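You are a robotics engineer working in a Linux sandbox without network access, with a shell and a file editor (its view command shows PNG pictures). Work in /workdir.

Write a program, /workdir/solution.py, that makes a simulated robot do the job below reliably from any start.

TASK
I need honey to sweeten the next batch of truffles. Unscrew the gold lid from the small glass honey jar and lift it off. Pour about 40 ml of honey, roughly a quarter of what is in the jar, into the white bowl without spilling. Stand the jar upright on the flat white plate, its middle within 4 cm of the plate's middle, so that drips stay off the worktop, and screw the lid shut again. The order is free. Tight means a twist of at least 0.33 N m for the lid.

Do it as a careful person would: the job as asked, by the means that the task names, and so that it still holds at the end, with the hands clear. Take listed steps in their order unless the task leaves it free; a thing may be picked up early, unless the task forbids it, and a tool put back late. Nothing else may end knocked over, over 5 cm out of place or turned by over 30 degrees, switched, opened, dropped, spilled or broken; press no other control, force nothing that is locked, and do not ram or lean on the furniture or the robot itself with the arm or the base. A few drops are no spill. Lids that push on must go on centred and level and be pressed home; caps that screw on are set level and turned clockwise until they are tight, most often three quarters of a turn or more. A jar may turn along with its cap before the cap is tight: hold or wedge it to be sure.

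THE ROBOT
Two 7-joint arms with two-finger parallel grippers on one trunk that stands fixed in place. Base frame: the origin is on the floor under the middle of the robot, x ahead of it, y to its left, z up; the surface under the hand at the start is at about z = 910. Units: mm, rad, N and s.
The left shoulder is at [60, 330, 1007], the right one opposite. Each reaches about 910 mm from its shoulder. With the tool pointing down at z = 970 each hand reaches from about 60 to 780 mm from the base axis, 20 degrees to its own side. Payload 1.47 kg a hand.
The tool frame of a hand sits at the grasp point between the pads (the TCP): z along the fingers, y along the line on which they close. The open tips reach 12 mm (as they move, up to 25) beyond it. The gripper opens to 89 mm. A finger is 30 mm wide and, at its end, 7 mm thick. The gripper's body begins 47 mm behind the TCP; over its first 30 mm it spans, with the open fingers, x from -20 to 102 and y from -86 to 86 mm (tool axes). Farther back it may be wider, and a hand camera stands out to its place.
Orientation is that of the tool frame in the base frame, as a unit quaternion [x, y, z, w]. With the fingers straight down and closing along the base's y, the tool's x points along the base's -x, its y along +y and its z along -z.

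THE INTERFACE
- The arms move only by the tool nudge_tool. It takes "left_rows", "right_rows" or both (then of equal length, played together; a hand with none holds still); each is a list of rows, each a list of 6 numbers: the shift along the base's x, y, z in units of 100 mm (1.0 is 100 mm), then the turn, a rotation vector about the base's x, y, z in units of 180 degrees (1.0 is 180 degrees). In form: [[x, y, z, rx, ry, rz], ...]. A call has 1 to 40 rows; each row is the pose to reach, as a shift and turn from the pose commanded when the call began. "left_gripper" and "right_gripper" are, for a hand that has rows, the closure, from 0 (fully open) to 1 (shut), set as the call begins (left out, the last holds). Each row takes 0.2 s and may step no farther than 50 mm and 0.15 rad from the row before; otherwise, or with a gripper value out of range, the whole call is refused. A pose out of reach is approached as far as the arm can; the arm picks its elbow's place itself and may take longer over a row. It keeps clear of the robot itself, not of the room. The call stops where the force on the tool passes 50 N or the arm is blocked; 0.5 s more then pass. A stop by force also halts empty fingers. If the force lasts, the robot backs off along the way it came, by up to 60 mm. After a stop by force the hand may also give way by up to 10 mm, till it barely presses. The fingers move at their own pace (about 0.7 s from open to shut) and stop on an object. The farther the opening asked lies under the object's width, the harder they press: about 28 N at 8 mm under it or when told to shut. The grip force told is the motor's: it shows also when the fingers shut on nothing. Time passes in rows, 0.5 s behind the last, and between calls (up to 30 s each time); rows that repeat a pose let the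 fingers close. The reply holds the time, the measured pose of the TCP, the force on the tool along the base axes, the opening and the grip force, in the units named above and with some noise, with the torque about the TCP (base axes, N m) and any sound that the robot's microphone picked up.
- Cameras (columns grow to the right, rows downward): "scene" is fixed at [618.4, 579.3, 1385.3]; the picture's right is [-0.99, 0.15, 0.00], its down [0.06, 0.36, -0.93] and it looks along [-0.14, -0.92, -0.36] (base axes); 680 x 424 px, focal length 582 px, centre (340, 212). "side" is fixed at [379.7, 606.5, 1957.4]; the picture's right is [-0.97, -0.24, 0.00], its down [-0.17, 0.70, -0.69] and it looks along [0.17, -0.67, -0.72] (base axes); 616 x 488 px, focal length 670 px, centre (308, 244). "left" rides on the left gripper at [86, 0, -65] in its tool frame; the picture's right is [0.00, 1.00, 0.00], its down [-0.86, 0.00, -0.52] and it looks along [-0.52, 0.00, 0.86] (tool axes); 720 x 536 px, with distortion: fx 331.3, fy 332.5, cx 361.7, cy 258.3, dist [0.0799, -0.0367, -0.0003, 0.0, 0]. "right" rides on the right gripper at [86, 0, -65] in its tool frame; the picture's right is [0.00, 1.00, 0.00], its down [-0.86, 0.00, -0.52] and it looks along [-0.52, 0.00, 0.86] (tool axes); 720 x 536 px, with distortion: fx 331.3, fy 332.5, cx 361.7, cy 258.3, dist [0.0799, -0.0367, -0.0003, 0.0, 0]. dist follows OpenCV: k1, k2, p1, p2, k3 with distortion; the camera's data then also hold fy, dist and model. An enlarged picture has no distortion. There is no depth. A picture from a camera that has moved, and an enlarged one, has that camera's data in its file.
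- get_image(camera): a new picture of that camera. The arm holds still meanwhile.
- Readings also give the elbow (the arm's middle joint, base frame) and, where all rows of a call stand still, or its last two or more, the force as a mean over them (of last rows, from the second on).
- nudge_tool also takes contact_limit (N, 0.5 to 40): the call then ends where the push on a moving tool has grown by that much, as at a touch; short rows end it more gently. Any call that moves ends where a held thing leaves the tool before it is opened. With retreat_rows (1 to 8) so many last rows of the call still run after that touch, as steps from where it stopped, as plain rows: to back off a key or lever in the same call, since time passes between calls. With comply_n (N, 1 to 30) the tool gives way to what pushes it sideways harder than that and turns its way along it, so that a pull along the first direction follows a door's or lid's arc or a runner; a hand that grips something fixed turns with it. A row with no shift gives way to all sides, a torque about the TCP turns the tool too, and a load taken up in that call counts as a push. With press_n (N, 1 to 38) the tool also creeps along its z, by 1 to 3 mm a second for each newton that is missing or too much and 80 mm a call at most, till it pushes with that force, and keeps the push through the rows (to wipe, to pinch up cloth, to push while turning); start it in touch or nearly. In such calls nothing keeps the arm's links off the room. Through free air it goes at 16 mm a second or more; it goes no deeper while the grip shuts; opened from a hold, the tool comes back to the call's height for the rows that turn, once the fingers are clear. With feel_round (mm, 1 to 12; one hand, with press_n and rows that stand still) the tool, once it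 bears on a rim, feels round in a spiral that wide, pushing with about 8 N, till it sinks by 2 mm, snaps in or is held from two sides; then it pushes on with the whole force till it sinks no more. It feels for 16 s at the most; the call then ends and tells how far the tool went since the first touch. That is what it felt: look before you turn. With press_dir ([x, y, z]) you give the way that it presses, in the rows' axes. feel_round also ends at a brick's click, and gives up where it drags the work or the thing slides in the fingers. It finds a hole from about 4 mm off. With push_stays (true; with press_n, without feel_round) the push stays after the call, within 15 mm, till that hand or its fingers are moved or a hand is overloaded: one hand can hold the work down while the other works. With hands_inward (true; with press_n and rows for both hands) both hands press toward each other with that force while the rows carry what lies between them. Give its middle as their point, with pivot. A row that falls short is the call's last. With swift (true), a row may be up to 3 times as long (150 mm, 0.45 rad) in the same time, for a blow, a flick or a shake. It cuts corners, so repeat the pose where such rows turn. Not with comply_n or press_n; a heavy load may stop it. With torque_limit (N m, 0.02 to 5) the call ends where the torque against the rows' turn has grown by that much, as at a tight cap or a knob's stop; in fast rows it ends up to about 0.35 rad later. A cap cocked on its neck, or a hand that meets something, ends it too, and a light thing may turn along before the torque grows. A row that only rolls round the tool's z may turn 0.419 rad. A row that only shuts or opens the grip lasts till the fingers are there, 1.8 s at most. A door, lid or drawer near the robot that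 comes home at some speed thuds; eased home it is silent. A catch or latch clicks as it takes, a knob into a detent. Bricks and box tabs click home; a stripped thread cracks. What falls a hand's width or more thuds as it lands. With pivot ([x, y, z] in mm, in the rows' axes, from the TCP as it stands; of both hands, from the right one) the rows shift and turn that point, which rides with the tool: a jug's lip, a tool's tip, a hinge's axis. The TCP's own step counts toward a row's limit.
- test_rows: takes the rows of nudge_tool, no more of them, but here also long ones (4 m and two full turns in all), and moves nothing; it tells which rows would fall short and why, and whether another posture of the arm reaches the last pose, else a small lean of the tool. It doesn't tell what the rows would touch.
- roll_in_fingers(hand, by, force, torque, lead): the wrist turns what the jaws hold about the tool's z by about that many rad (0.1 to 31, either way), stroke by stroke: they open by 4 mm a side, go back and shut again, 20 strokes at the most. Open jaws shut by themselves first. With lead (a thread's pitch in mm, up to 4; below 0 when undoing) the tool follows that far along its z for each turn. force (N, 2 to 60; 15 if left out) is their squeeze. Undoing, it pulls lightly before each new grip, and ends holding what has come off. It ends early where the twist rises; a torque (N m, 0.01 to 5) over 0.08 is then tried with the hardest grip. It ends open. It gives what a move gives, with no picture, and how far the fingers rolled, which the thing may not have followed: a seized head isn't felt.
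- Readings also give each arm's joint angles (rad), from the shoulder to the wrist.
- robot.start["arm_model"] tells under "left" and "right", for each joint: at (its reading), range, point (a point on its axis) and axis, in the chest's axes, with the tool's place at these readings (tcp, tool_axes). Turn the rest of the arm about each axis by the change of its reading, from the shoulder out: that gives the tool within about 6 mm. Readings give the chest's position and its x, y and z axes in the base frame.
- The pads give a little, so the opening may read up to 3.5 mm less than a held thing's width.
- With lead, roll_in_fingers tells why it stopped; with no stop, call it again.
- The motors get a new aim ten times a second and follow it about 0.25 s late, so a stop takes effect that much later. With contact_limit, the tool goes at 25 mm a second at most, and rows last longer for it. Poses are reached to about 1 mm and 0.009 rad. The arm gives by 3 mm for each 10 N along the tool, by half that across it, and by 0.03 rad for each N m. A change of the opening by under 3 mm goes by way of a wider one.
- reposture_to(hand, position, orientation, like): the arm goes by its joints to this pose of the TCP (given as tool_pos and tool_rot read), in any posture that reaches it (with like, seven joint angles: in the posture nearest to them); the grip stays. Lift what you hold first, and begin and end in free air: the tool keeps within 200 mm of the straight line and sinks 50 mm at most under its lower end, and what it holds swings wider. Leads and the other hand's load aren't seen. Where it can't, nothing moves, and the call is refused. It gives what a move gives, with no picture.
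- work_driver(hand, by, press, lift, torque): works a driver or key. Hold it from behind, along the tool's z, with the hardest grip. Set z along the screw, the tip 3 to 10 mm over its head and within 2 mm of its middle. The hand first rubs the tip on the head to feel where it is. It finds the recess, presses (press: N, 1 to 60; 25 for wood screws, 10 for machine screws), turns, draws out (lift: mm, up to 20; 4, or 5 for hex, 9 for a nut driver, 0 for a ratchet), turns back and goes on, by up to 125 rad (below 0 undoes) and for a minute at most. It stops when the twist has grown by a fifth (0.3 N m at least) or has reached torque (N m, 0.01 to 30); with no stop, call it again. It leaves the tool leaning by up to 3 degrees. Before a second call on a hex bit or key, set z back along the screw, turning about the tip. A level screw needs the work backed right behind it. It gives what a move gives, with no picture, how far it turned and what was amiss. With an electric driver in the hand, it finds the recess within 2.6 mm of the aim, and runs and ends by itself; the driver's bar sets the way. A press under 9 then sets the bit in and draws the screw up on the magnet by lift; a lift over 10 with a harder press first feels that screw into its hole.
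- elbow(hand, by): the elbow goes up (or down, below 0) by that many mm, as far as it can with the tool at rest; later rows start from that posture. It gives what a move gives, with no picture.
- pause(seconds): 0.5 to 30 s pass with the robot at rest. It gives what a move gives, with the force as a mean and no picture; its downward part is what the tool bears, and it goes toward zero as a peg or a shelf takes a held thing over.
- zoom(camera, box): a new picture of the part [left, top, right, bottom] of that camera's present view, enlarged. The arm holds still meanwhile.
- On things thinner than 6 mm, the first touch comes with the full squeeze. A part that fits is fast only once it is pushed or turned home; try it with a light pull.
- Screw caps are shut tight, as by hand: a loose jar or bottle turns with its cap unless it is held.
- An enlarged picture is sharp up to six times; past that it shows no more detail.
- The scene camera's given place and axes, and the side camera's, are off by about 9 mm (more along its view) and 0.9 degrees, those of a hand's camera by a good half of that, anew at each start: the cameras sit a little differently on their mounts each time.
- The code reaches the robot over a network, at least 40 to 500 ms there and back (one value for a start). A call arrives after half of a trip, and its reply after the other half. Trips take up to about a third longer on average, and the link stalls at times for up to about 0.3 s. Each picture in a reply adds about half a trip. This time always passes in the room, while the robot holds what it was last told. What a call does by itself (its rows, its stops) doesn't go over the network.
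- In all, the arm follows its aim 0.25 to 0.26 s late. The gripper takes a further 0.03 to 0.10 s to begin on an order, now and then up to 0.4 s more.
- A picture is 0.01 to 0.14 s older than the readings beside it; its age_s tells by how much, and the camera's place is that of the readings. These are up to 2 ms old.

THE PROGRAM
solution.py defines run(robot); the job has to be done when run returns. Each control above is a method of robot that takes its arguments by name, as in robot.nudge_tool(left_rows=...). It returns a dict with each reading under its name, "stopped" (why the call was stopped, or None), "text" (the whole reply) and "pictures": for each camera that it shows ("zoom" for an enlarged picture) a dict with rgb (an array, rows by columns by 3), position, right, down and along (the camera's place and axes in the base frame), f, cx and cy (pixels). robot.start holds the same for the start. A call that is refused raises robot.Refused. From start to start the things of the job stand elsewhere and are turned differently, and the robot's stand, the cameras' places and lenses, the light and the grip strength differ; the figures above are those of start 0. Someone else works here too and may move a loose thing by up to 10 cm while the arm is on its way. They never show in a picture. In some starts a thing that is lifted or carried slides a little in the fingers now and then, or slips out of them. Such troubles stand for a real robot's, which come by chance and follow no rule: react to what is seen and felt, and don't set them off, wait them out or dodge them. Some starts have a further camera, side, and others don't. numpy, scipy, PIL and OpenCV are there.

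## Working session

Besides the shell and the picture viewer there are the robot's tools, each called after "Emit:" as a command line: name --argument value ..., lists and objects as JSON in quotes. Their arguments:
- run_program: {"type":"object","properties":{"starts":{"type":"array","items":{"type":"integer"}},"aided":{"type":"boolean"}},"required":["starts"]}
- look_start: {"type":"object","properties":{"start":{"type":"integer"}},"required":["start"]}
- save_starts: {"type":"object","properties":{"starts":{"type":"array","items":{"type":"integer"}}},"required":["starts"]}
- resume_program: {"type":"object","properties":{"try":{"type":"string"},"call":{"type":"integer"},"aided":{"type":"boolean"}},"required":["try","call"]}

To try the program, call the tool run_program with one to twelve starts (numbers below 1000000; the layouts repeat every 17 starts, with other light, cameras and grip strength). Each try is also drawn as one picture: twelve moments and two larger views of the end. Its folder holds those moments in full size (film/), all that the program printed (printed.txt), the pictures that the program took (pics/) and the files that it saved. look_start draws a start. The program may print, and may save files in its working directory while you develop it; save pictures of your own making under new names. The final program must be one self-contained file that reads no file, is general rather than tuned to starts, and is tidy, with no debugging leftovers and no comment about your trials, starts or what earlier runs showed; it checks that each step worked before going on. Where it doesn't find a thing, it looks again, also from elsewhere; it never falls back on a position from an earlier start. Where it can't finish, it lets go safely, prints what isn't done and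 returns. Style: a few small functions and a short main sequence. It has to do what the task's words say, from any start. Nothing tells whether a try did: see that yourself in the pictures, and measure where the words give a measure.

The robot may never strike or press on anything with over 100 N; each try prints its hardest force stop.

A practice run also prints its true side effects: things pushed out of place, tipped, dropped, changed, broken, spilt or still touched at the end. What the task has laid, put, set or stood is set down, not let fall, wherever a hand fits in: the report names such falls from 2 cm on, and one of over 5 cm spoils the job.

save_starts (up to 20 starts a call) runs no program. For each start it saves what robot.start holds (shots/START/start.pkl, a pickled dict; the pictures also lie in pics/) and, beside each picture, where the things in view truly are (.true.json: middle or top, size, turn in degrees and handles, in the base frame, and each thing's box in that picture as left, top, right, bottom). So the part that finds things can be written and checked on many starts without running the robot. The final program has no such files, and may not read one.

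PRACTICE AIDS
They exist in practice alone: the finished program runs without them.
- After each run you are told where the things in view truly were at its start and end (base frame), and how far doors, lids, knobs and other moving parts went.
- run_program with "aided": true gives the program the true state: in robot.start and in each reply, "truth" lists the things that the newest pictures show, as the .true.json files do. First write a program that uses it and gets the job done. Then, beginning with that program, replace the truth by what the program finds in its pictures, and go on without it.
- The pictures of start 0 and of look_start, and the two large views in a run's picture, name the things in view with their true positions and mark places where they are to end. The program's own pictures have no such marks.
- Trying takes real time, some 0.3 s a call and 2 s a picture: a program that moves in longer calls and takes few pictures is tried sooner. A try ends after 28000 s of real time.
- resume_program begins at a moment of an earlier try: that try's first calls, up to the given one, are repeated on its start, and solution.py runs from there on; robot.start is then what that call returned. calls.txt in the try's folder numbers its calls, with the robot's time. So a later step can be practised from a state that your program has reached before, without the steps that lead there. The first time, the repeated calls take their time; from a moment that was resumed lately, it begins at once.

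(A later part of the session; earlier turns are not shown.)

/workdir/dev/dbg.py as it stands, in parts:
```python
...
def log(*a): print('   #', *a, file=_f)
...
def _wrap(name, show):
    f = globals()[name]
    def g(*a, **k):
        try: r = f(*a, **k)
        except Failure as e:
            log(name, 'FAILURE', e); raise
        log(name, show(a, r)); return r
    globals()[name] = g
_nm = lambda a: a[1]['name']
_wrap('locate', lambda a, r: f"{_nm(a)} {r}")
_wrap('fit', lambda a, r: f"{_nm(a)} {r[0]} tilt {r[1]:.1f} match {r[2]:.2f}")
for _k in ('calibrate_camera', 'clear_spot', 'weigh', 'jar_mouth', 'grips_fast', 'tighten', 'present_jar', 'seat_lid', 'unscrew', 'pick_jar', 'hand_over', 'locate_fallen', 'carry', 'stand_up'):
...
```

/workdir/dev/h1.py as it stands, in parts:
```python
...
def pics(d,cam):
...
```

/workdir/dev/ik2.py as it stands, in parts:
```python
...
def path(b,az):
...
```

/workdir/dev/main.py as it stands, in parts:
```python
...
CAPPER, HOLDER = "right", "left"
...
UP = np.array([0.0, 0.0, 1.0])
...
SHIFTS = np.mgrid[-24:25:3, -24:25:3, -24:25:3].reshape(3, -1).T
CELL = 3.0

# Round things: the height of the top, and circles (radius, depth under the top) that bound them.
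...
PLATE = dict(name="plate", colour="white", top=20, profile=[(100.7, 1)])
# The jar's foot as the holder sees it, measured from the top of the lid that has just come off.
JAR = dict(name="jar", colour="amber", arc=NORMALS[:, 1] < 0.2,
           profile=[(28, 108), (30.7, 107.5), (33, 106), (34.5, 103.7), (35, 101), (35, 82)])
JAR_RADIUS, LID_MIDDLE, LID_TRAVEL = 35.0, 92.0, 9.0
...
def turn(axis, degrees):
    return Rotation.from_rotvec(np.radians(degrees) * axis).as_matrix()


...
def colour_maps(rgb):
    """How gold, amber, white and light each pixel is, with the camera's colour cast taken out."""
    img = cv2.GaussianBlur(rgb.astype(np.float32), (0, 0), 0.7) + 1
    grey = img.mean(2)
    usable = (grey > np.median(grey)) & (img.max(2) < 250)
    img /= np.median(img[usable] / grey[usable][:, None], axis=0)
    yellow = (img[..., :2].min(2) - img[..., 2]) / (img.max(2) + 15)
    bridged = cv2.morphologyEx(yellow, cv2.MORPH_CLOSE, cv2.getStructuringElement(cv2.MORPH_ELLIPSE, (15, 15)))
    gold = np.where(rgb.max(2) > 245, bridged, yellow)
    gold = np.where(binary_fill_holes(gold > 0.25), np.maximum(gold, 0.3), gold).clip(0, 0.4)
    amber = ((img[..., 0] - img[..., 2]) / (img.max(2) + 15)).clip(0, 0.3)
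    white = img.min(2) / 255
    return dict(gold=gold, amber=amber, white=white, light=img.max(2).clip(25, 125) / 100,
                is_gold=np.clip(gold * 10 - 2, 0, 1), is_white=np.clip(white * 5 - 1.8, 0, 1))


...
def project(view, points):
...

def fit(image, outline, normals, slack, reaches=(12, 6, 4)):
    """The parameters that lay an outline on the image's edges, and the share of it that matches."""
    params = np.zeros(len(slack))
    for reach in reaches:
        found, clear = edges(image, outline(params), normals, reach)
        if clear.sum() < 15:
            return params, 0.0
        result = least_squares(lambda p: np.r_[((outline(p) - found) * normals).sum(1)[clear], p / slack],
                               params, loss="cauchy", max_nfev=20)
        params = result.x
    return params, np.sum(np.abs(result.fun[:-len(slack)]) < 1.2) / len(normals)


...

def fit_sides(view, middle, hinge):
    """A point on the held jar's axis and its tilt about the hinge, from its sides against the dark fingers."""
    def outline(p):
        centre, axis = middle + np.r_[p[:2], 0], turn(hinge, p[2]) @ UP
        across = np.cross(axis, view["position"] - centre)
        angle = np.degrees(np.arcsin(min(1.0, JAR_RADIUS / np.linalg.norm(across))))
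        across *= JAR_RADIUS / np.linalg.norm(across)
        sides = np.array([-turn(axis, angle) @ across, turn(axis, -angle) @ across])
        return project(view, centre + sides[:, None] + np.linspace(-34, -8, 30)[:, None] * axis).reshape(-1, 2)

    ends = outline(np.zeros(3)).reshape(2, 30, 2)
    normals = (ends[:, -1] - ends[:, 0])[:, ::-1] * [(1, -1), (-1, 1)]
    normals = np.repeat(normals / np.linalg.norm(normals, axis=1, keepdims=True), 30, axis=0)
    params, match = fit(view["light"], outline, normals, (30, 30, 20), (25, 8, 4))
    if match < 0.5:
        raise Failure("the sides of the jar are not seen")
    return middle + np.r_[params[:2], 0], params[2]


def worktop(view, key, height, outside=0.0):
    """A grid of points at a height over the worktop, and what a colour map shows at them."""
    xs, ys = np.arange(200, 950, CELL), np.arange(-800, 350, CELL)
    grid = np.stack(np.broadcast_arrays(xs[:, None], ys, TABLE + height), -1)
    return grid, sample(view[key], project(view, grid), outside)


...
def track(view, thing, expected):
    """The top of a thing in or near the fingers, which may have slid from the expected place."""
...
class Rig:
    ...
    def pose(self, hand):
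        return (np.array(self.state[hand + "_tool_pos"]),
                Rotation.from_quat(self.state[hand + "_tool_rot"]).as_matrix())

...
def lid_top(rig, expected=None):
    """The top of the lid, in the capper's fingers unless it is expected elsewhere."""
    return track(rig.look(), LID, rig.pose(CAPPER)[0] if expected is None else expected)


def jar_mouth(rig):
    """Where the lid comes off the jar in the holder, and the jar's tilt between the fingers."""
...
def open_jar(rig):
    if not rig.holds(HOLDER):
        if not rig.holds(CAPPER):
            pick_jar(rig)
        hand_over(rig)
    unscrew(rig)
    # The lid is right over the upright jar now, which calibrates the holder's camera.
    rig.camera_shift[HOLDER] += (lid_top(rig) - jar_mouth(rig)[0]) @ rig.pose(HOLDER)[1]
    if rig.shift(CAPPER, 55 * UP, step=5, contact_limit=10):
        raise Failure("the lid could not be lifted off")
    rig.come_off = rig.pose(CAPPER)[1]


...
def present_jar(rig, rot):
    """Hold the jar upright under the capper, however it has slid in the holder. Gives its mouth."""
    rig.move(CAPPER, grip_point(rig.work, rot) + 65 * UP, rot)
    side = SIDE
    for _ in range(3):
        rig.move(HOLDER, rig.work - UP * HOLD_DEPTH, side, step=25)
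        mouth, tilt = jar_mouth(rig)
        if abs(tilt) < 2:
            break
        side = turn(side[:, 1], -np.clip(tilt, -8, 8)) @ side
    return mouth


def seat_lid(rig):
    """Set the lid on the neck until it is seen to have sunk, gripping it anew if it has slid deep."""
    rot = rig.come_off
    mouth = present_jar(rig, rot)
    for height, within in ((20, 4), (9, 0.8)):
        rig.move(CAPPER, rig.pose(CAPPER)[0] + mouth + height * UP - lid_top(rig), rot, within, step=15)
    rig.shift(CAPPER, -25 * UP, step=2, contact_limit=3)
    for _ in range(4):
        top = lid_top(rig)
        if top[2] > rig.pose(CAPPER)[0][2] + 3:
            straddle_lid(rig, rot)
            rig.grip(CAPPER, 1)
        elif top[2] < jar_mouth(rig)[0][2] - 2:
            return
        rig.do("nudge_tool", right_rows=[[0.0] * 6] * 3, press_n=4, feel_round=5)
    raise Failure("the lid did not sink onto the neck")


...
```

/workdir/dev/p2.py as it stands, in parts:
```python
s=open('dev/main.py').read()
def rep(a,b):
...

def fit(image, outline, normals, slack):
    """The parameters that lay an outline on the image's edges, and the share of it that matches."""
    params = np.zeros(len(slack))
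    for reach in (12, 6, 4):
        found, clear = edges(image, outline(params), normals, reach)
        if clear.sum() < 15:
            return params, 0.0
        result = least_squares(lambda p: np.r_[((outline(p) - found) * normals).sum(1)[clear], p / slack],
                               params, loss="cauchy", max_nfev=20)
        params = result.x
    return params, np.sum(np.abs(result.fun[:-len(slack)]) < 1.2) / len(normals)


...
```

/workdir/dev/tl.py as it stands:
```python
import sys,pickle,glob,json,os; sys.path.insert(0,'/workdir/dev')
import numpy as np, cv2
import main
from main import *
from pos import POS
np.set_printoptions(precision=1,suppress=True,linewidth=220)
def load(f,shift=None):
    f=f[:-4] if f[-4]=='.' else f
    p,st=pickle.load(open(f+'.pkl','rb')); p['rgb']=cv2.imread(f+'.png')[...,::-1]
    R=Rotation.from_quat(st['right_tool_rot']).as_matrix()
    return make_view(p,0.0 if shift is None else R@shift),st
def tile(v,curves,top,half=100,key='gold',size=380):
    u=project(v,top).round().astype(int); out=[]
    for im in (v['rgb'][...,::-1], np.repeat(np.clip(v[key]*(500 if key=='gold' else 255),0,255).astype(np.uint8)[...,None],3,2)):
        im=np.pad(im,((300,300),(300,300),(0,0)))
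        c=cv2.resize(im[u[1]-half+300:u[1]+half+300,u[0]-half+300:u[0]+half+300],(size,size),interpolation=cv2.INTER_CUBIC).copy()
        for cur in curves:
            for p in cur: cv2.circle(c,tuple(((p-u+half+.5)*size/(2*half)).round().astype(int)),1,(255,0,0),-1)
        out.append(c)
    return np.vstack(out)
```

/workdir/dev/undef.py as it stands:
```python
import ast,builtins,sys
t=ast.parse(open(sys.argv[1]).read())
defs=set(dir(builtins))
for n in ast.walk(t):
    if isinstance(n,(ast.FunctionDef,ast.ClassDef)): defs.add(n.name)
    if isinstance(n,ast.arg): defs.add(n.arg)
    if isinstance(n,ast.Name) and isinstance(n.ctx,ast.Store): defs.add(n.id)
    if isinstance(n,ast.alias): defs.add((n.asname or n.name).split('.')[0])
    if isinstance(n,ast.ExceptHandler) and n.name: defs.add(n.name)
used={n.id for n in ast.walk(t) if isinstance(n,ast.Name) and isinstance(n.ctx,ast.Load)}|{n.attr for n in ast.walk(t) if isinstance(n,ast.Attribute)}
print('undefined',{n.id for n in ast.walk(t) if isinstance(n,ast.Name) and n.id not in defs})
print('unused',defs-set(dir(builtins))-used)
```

View /workdir/dev/m.png

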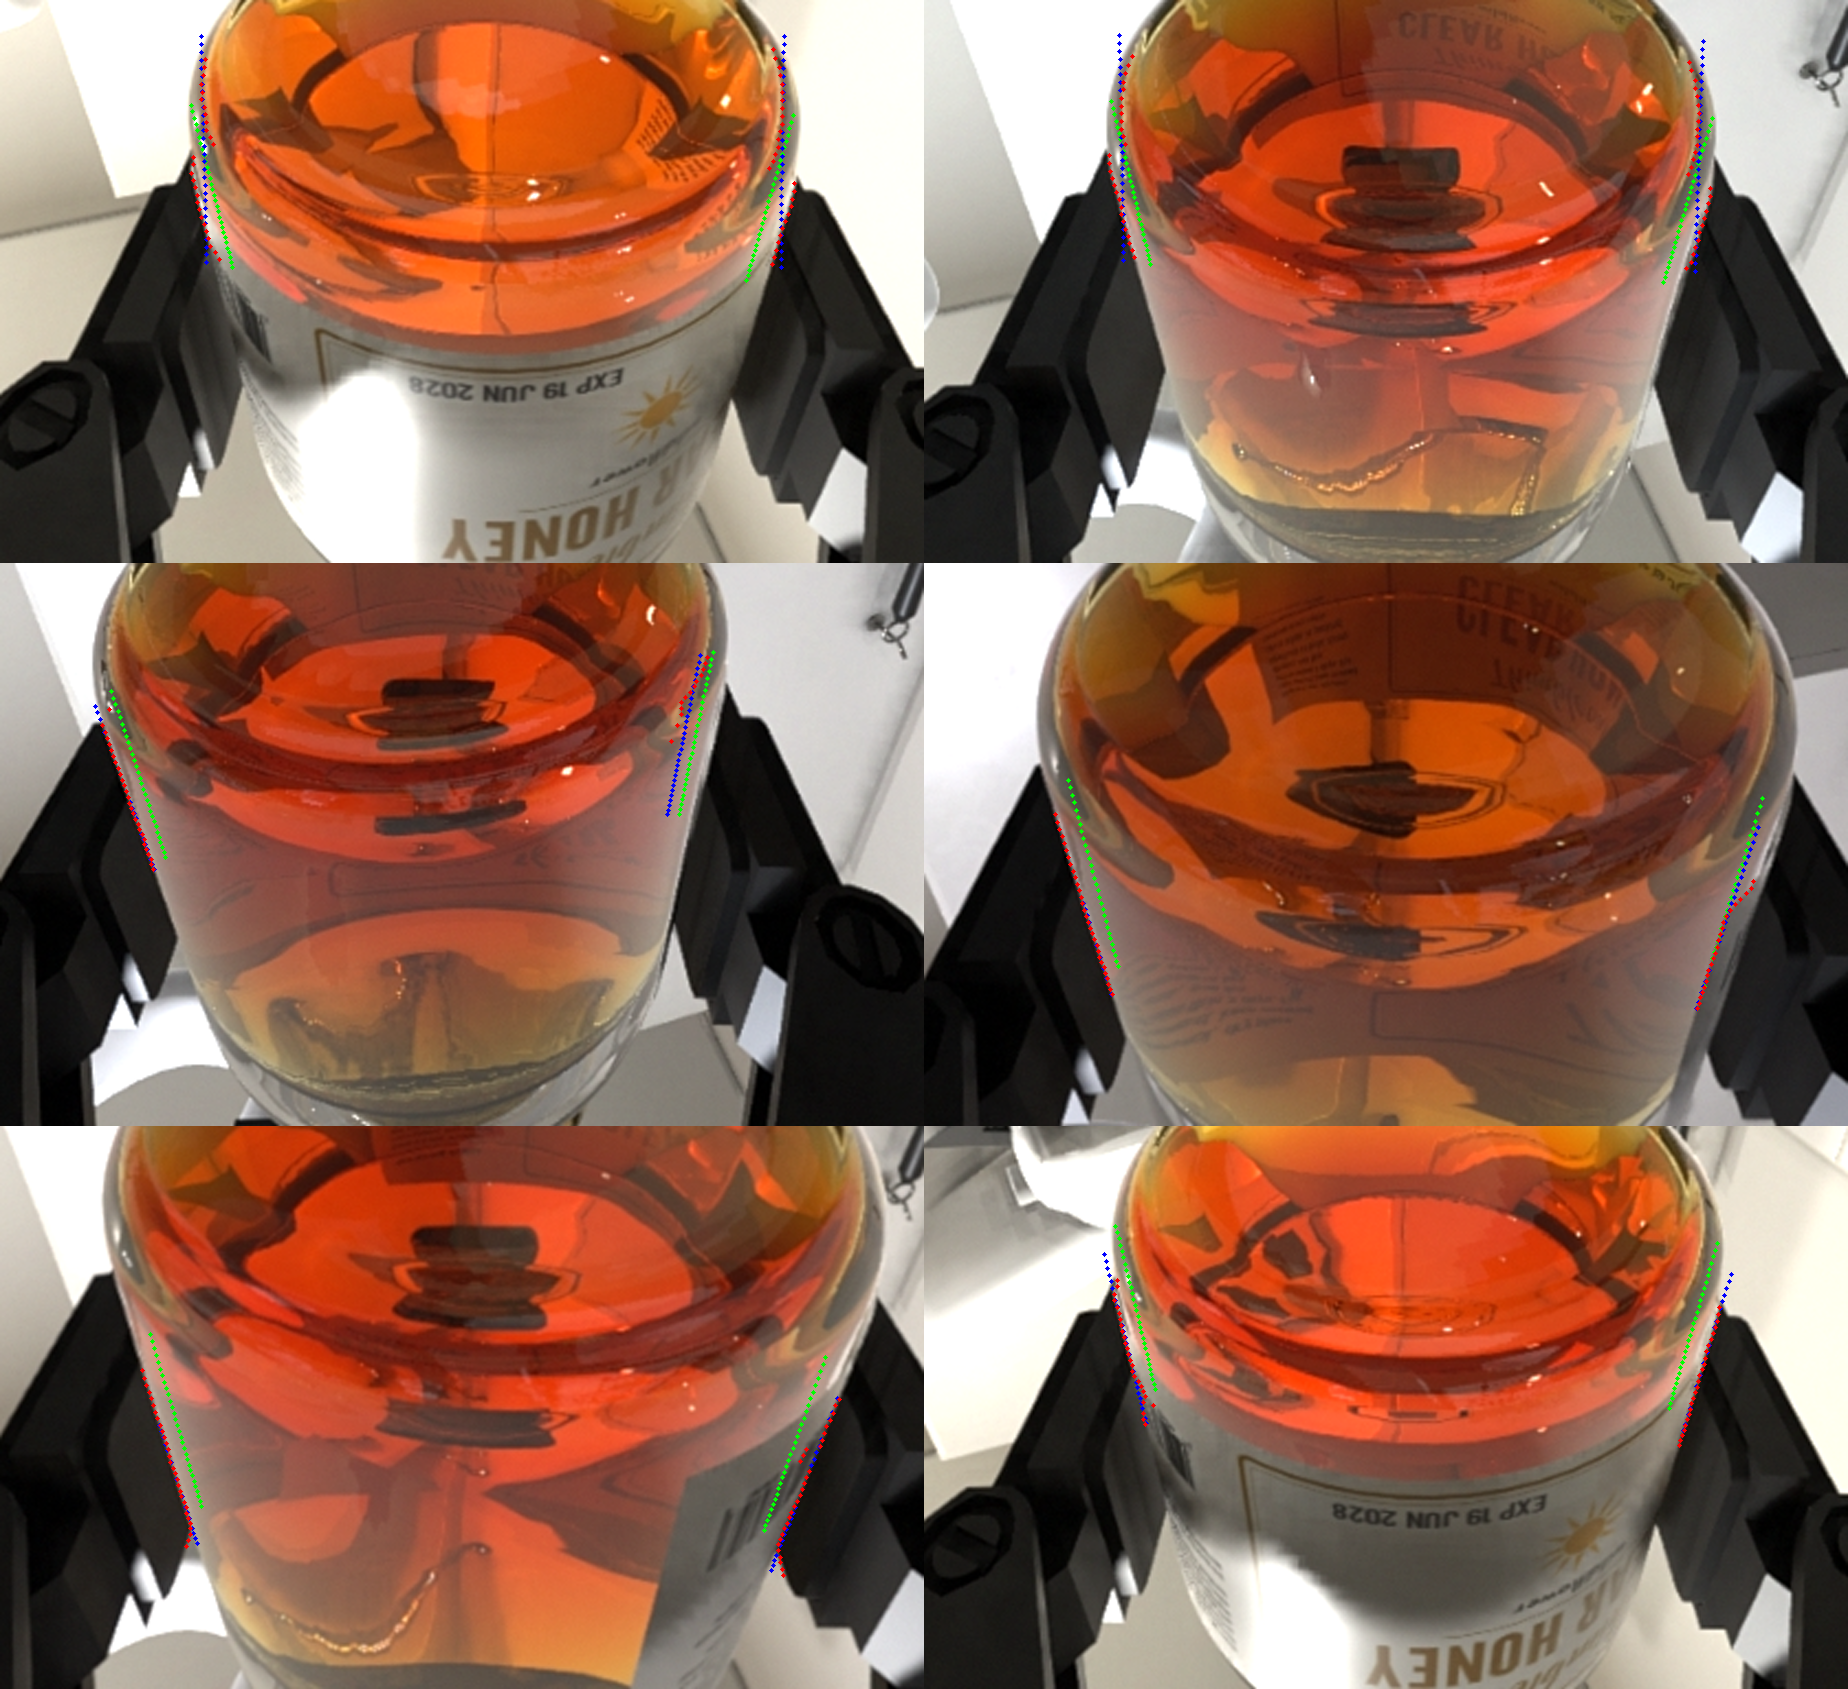

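```bash
cd /workdir; python - <<'E'
s=open('dev/main.py').read()
def between(a,b,new):
    global s
    i=s.index(a); j=s.index(b,i) if b else len(s)
    s=s[:i]+new+s[j:]
s=s.replace('def fit(image, outline, normals, slack, reaches=(12, 6, 4)):','def fit(image, outline, normals, slack):').replace('for reach in reaches:','for reach in (12, 6, 4):')
between('def fit_sides(','def worktop(','''def fit_sides(view, middle, hinge):
    """Refine a point on the held jar's axis and its tilt about the hinge by its sides against the dark fingers."""
    def outline(p):
        centre, axis = middle + np.r_[p[:2], 0], turn(hinge, p[2]) @ UP
        across = np.cross(axis, view["position"] - centre)
        angle = np.degrees(np.arcsin(min(1.0, JAR_RADIUS / np.linalg.norm(across))))
        across *= JAR_RADIUS / np.linalg.norm(across)
        sides = np.array([-turn(axis, angle) @ across, turn(axis, -angle) @ across])
        return project(view, centre + sides[:, None] + SPAN[:, None] * axis).reshape(-1, 2)

    normals = np.repeat([(0.95, 0.31), (-0.95, 0.31)], len(SPAN), axis=0)
    params, match = fit(view["light"], outline, normals, (10, 10, 10))
    return (middle + np.r_[params[:2], 0], params[2]) if match > 0.6 else (middle, 0.0)


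''')
s=s.replace('''CELL = 3.0
''','''SPAN = np.arange(-30.0, 0.0)  # the heights, from the TCP, at which the fingers lie behind the held jar's sides
CELL = 3.0
''')
s=s.replace('profile=[(28, 108), (30.7, 107.5), (33, 106), (34.5, 103.7), (35, 101), (35, 82)])','profile=[(27, 108), (29.6, 107.5), (31.8, 106), (33.2, 103.7), (33.7, 101), (33.7, 82)])')
s=s.replace("# The jar's foot as the holder sees it,","# The honey in the jar's foot as the holder sees it,")
s=s.replace('''    rig.camera_shift[HOLDER] += (lid_top(rig) - jar_mouth(rig)[0]) @ rig.pose(HOLDER)[1]
''','''    top = lid_top(rig)
    for _ in range(2):
        rig.camera_shift[HOLDER] += (top - jar_mouth(rig)[0]) @ rig.pose(HOLDER)[1]
''')
open('dev/main.py','w').write(s)
E
cat > dev/h9.py <<'E'
import sys; sys.path.insert(0,'/workdir/dev')
from h1 import *
from multiprocessing import Pool
_fit=main.fit; M=[]
def f2(*a): r=_fit(*a); M.append(round(float(r[1]),2)); return r
main.fit=f2
def L(v,k):
    img=cv2.GaussianBlur(v['rgb'].astype(np.float32),(0,0),0.7).max(2)+1
    return [v['light'],np.log(img.clip(30,125))/2,np.log(img.clip(30,90))/2,img.clip(20,80)/80][k]
def one(d):
    out={}; P=[]
    for f,tr in pics(d,'left'):
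        v,st=load(f); p,R=pose(st,'left')
        if st['left_grasp_force']<8 or abs(R[2,1])>0.1 or 'honey jar' not in tr: continue
        P.append((f,v,p,R,tr['honey jar']))
    for k in range(4):
      for span in ((-30,0),(-34,-4),(-32,-8)):
        main.SPAN=np.linspace(*span,30); shift=np.zeros(3); rows=[]
        for i,(f,v,p,R,tr) in enumerate(P[:1]*2+P):
            w={**v,'position':v['position']+R@shift,'light':L(v,k)}
            foot=track(w,JAR,p+66*UP); mid,tilt=fit_sides(w,np.r_[foot[:2],p[2]],R[:,1])
            err=(mid+turn(R[:,1],tilt)@UP*(foot[2]-60-p[2])-tr[0])@R
            if i<2: shift-=err
            else: rows.append((f,tilt,tr[1],*err,M[-1],M[-2],((foot-mid)@R)[2]))
        out[k,span]=rows
    return out
if __name__=='__main__':
    res=Pool(4).map(one,sys.argv[1:]); pickle.dump(res,open('dev/h9.pkl','wb'))
    for key in res[0]:
        A=np.array([r[1:] for o in res for r in o[key]]); te=np.abs(A[:,0])-A[:,1]
        print(key,len(A),'tilt rms %.2f max %.1f'%(np.sqrt((te**2).mean()),np.abs(te).max()),'err rms',np.sqrt((A[:,2:5]**2).mean(0)).round(2).tolist(),'max',np.abs(A[:,2:5]).max(0),'match min %.2f mean %.2f'%(A[:,5].min(),A[:,5].mean()),'n<.6',(A[:,5]<=.6).sum(),'footmatch %.2f'%A[:,6].min(),'foot-mid %.1f'%A[:,7].mean())
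E
nproc; time python dev/h9.py runs/021_start* runs/025_start* runs/020_start*
```

```text
2
(0, (-30, 0)) 77 tilt rms 0.77 max 1.8 err rms [0.44, 0.52, 0.43] max [1.2 1.3 1.4] match min 0.75 mean 0.91 n<.6 0 footmatch 0.51 foot-mid 0.1
(0, (-34, -4)) 77 tilt rms 0.75 max 1.7 err rms [0.43, 0.54, 0.43] max [1.2 1.3 1.4] match min 0.70 mean 0.95 n<.6 0 footmatch 0.51 foot-mid 0.1
(0, (-32, -8)) 77 tilt rms 0.76 max 1.7 err rms [0.43, 0.5, 0.39] max [1.2 1.2 1.1] match min 0.80 mean 0.98 n<.6 0 footmatch 0.51 foot-mid 0.1
(1, (-30, 0)) 77 tilt rms 0.70 max 1.5 err rms [0.43, 0.49, 0.38] max [1.2 1.2 1.1] match min 0.75 mean 0.92 n<.6 0 footmatch 0.51 foot-mid 0.2
(1, (-34, -4)) 77 tilt rms 0.66 max 1.3 err rms [0.44, 0.5, 0.37] max [1.2 1.2 1. ] match min 0.73 mean 0.95 n<.6 0 footmatch 0.49 foot-mid 0.3
(1, (-32, -8)) 77 tilt rms 0.64 max 1.3 err rms [0.43, 0.5, 0.39] max [1.2 1.2 1.1] match min 0.83 mean 0.98 n<.6 0 footmatch 0.49 foot-mid 0.3
(2, (-30, 0)) 77 tilt rms 0.67 max 1.4 err rms [0.44, 0.49, 0.37] max [1.2 1.2 1.1] match min 0.75 mean 0.92 n<.6 0 footmatch 0.51 foot-mid 0.3
(2, (-34, -4)) 77 tilt rms 0.64 max 1.3 err rms [0.44, 0.5, 0.37] max [1.2 1.2 1.1] match min 0.73 mean 0.95 n<.6 0 footmatch 0.51 foot-mid 0.3
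(2, (-32, -8)) 77 tilt rms 0.63 max 1.3 err rms [0.44, 0.5, 0.38] max [1.2 1.3 1.1] match min 0.83 mean 0.98 n<.6 0 footmatch 0.51 foot-mid 0.3
(3, (-30, 0)) 77 tilt rms 0.71 max 1.5 err rms [0.44, 0.49, 0.37] max [1.2 1.2 1.2] match min 0.75 mean 0.91 n<.6 0 footmatch 0.51 foot-mid 0.3
(3, (-34, -4)) 77 tilt rms 0.68 max 1.4 err rms [0.43, 0.5, 0.37] max [1.2 1.2 1.2] match min 0.70 mean 0.94 n<.6 0 footmatch 0.51 foot-mid 0.3
(3, (-32, -8)) 77 tilt rms 0.69 max 1.4 err rms [0.43, 0.5, 0.38] max [1.2 1.3 1.2] match min 0.78 mean 0.98 n<.6 0 footmatch 0.51 foot-mid 0.3
real	1m4.301s
user	1m58.531s
sys	0m9.013s
```

```bash
cd /workdir; python - <<'E'
s=open('dev/main.py').read()
s=s.replace('light=img.max(2).clip(25, 125) / 100','light=np.log(img.max(2).clip(30, 90)) / 2')
s=s.replace('SPAN = np.arange(-30.0, 0.0)  # the heights, from the TCP, at which the fingers lie behind the held jar\'s sides','SPAN = np.linspace(-32, -8, 30)  # heights from the TCP at which the held jar is seen against the fingers')
s=s.replace('if abs(tilt) < 2:','if abs(tilt) < 1.5:')
open('dev/main.py','w').write(s)
d=open('dev/dbg.py').read()
d=d.replace('''_wrap('fit', lambda a, r: f"{_nm(a)} {r[0]} tilt {r[1]:.1f} match {r[2]:.2f}")''','''_wrap('fit_round', lambda a, r: f"{_nm(a)} {r[0]} match {r[1]:.2f}")
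_wrap('fit_sides', lambda a, r: f"{r[0]} tilt {r[1]:.1f}")''')
open('dev/dbg.py','w').write(d)
E
python dev/undef.py dev/main.py; cat dev/main.py dev/dbg.py > solution.py
cat > dev/rep.sh <<'E'
for d in "$@"; do echo "== $d"; cat $d/printed.txt; grep -h "weigh\|FAIL\|rolled\|heard\|left the tool\|fit_sides\|went since" $d/log.txt | sed 's/.*fit_sides.*tilt/tilt/; s/ *# //; s/^ *//; s/fingers //; s/\(weigh [0-9]*\..\).*/\1/; s/the right tool went since the first touch:/feel/' | cut -c1-110 | tr '\n' '|'; echo; done
E
```

```text
undefined set()
unused {'__init__', '_', 'run'}
```

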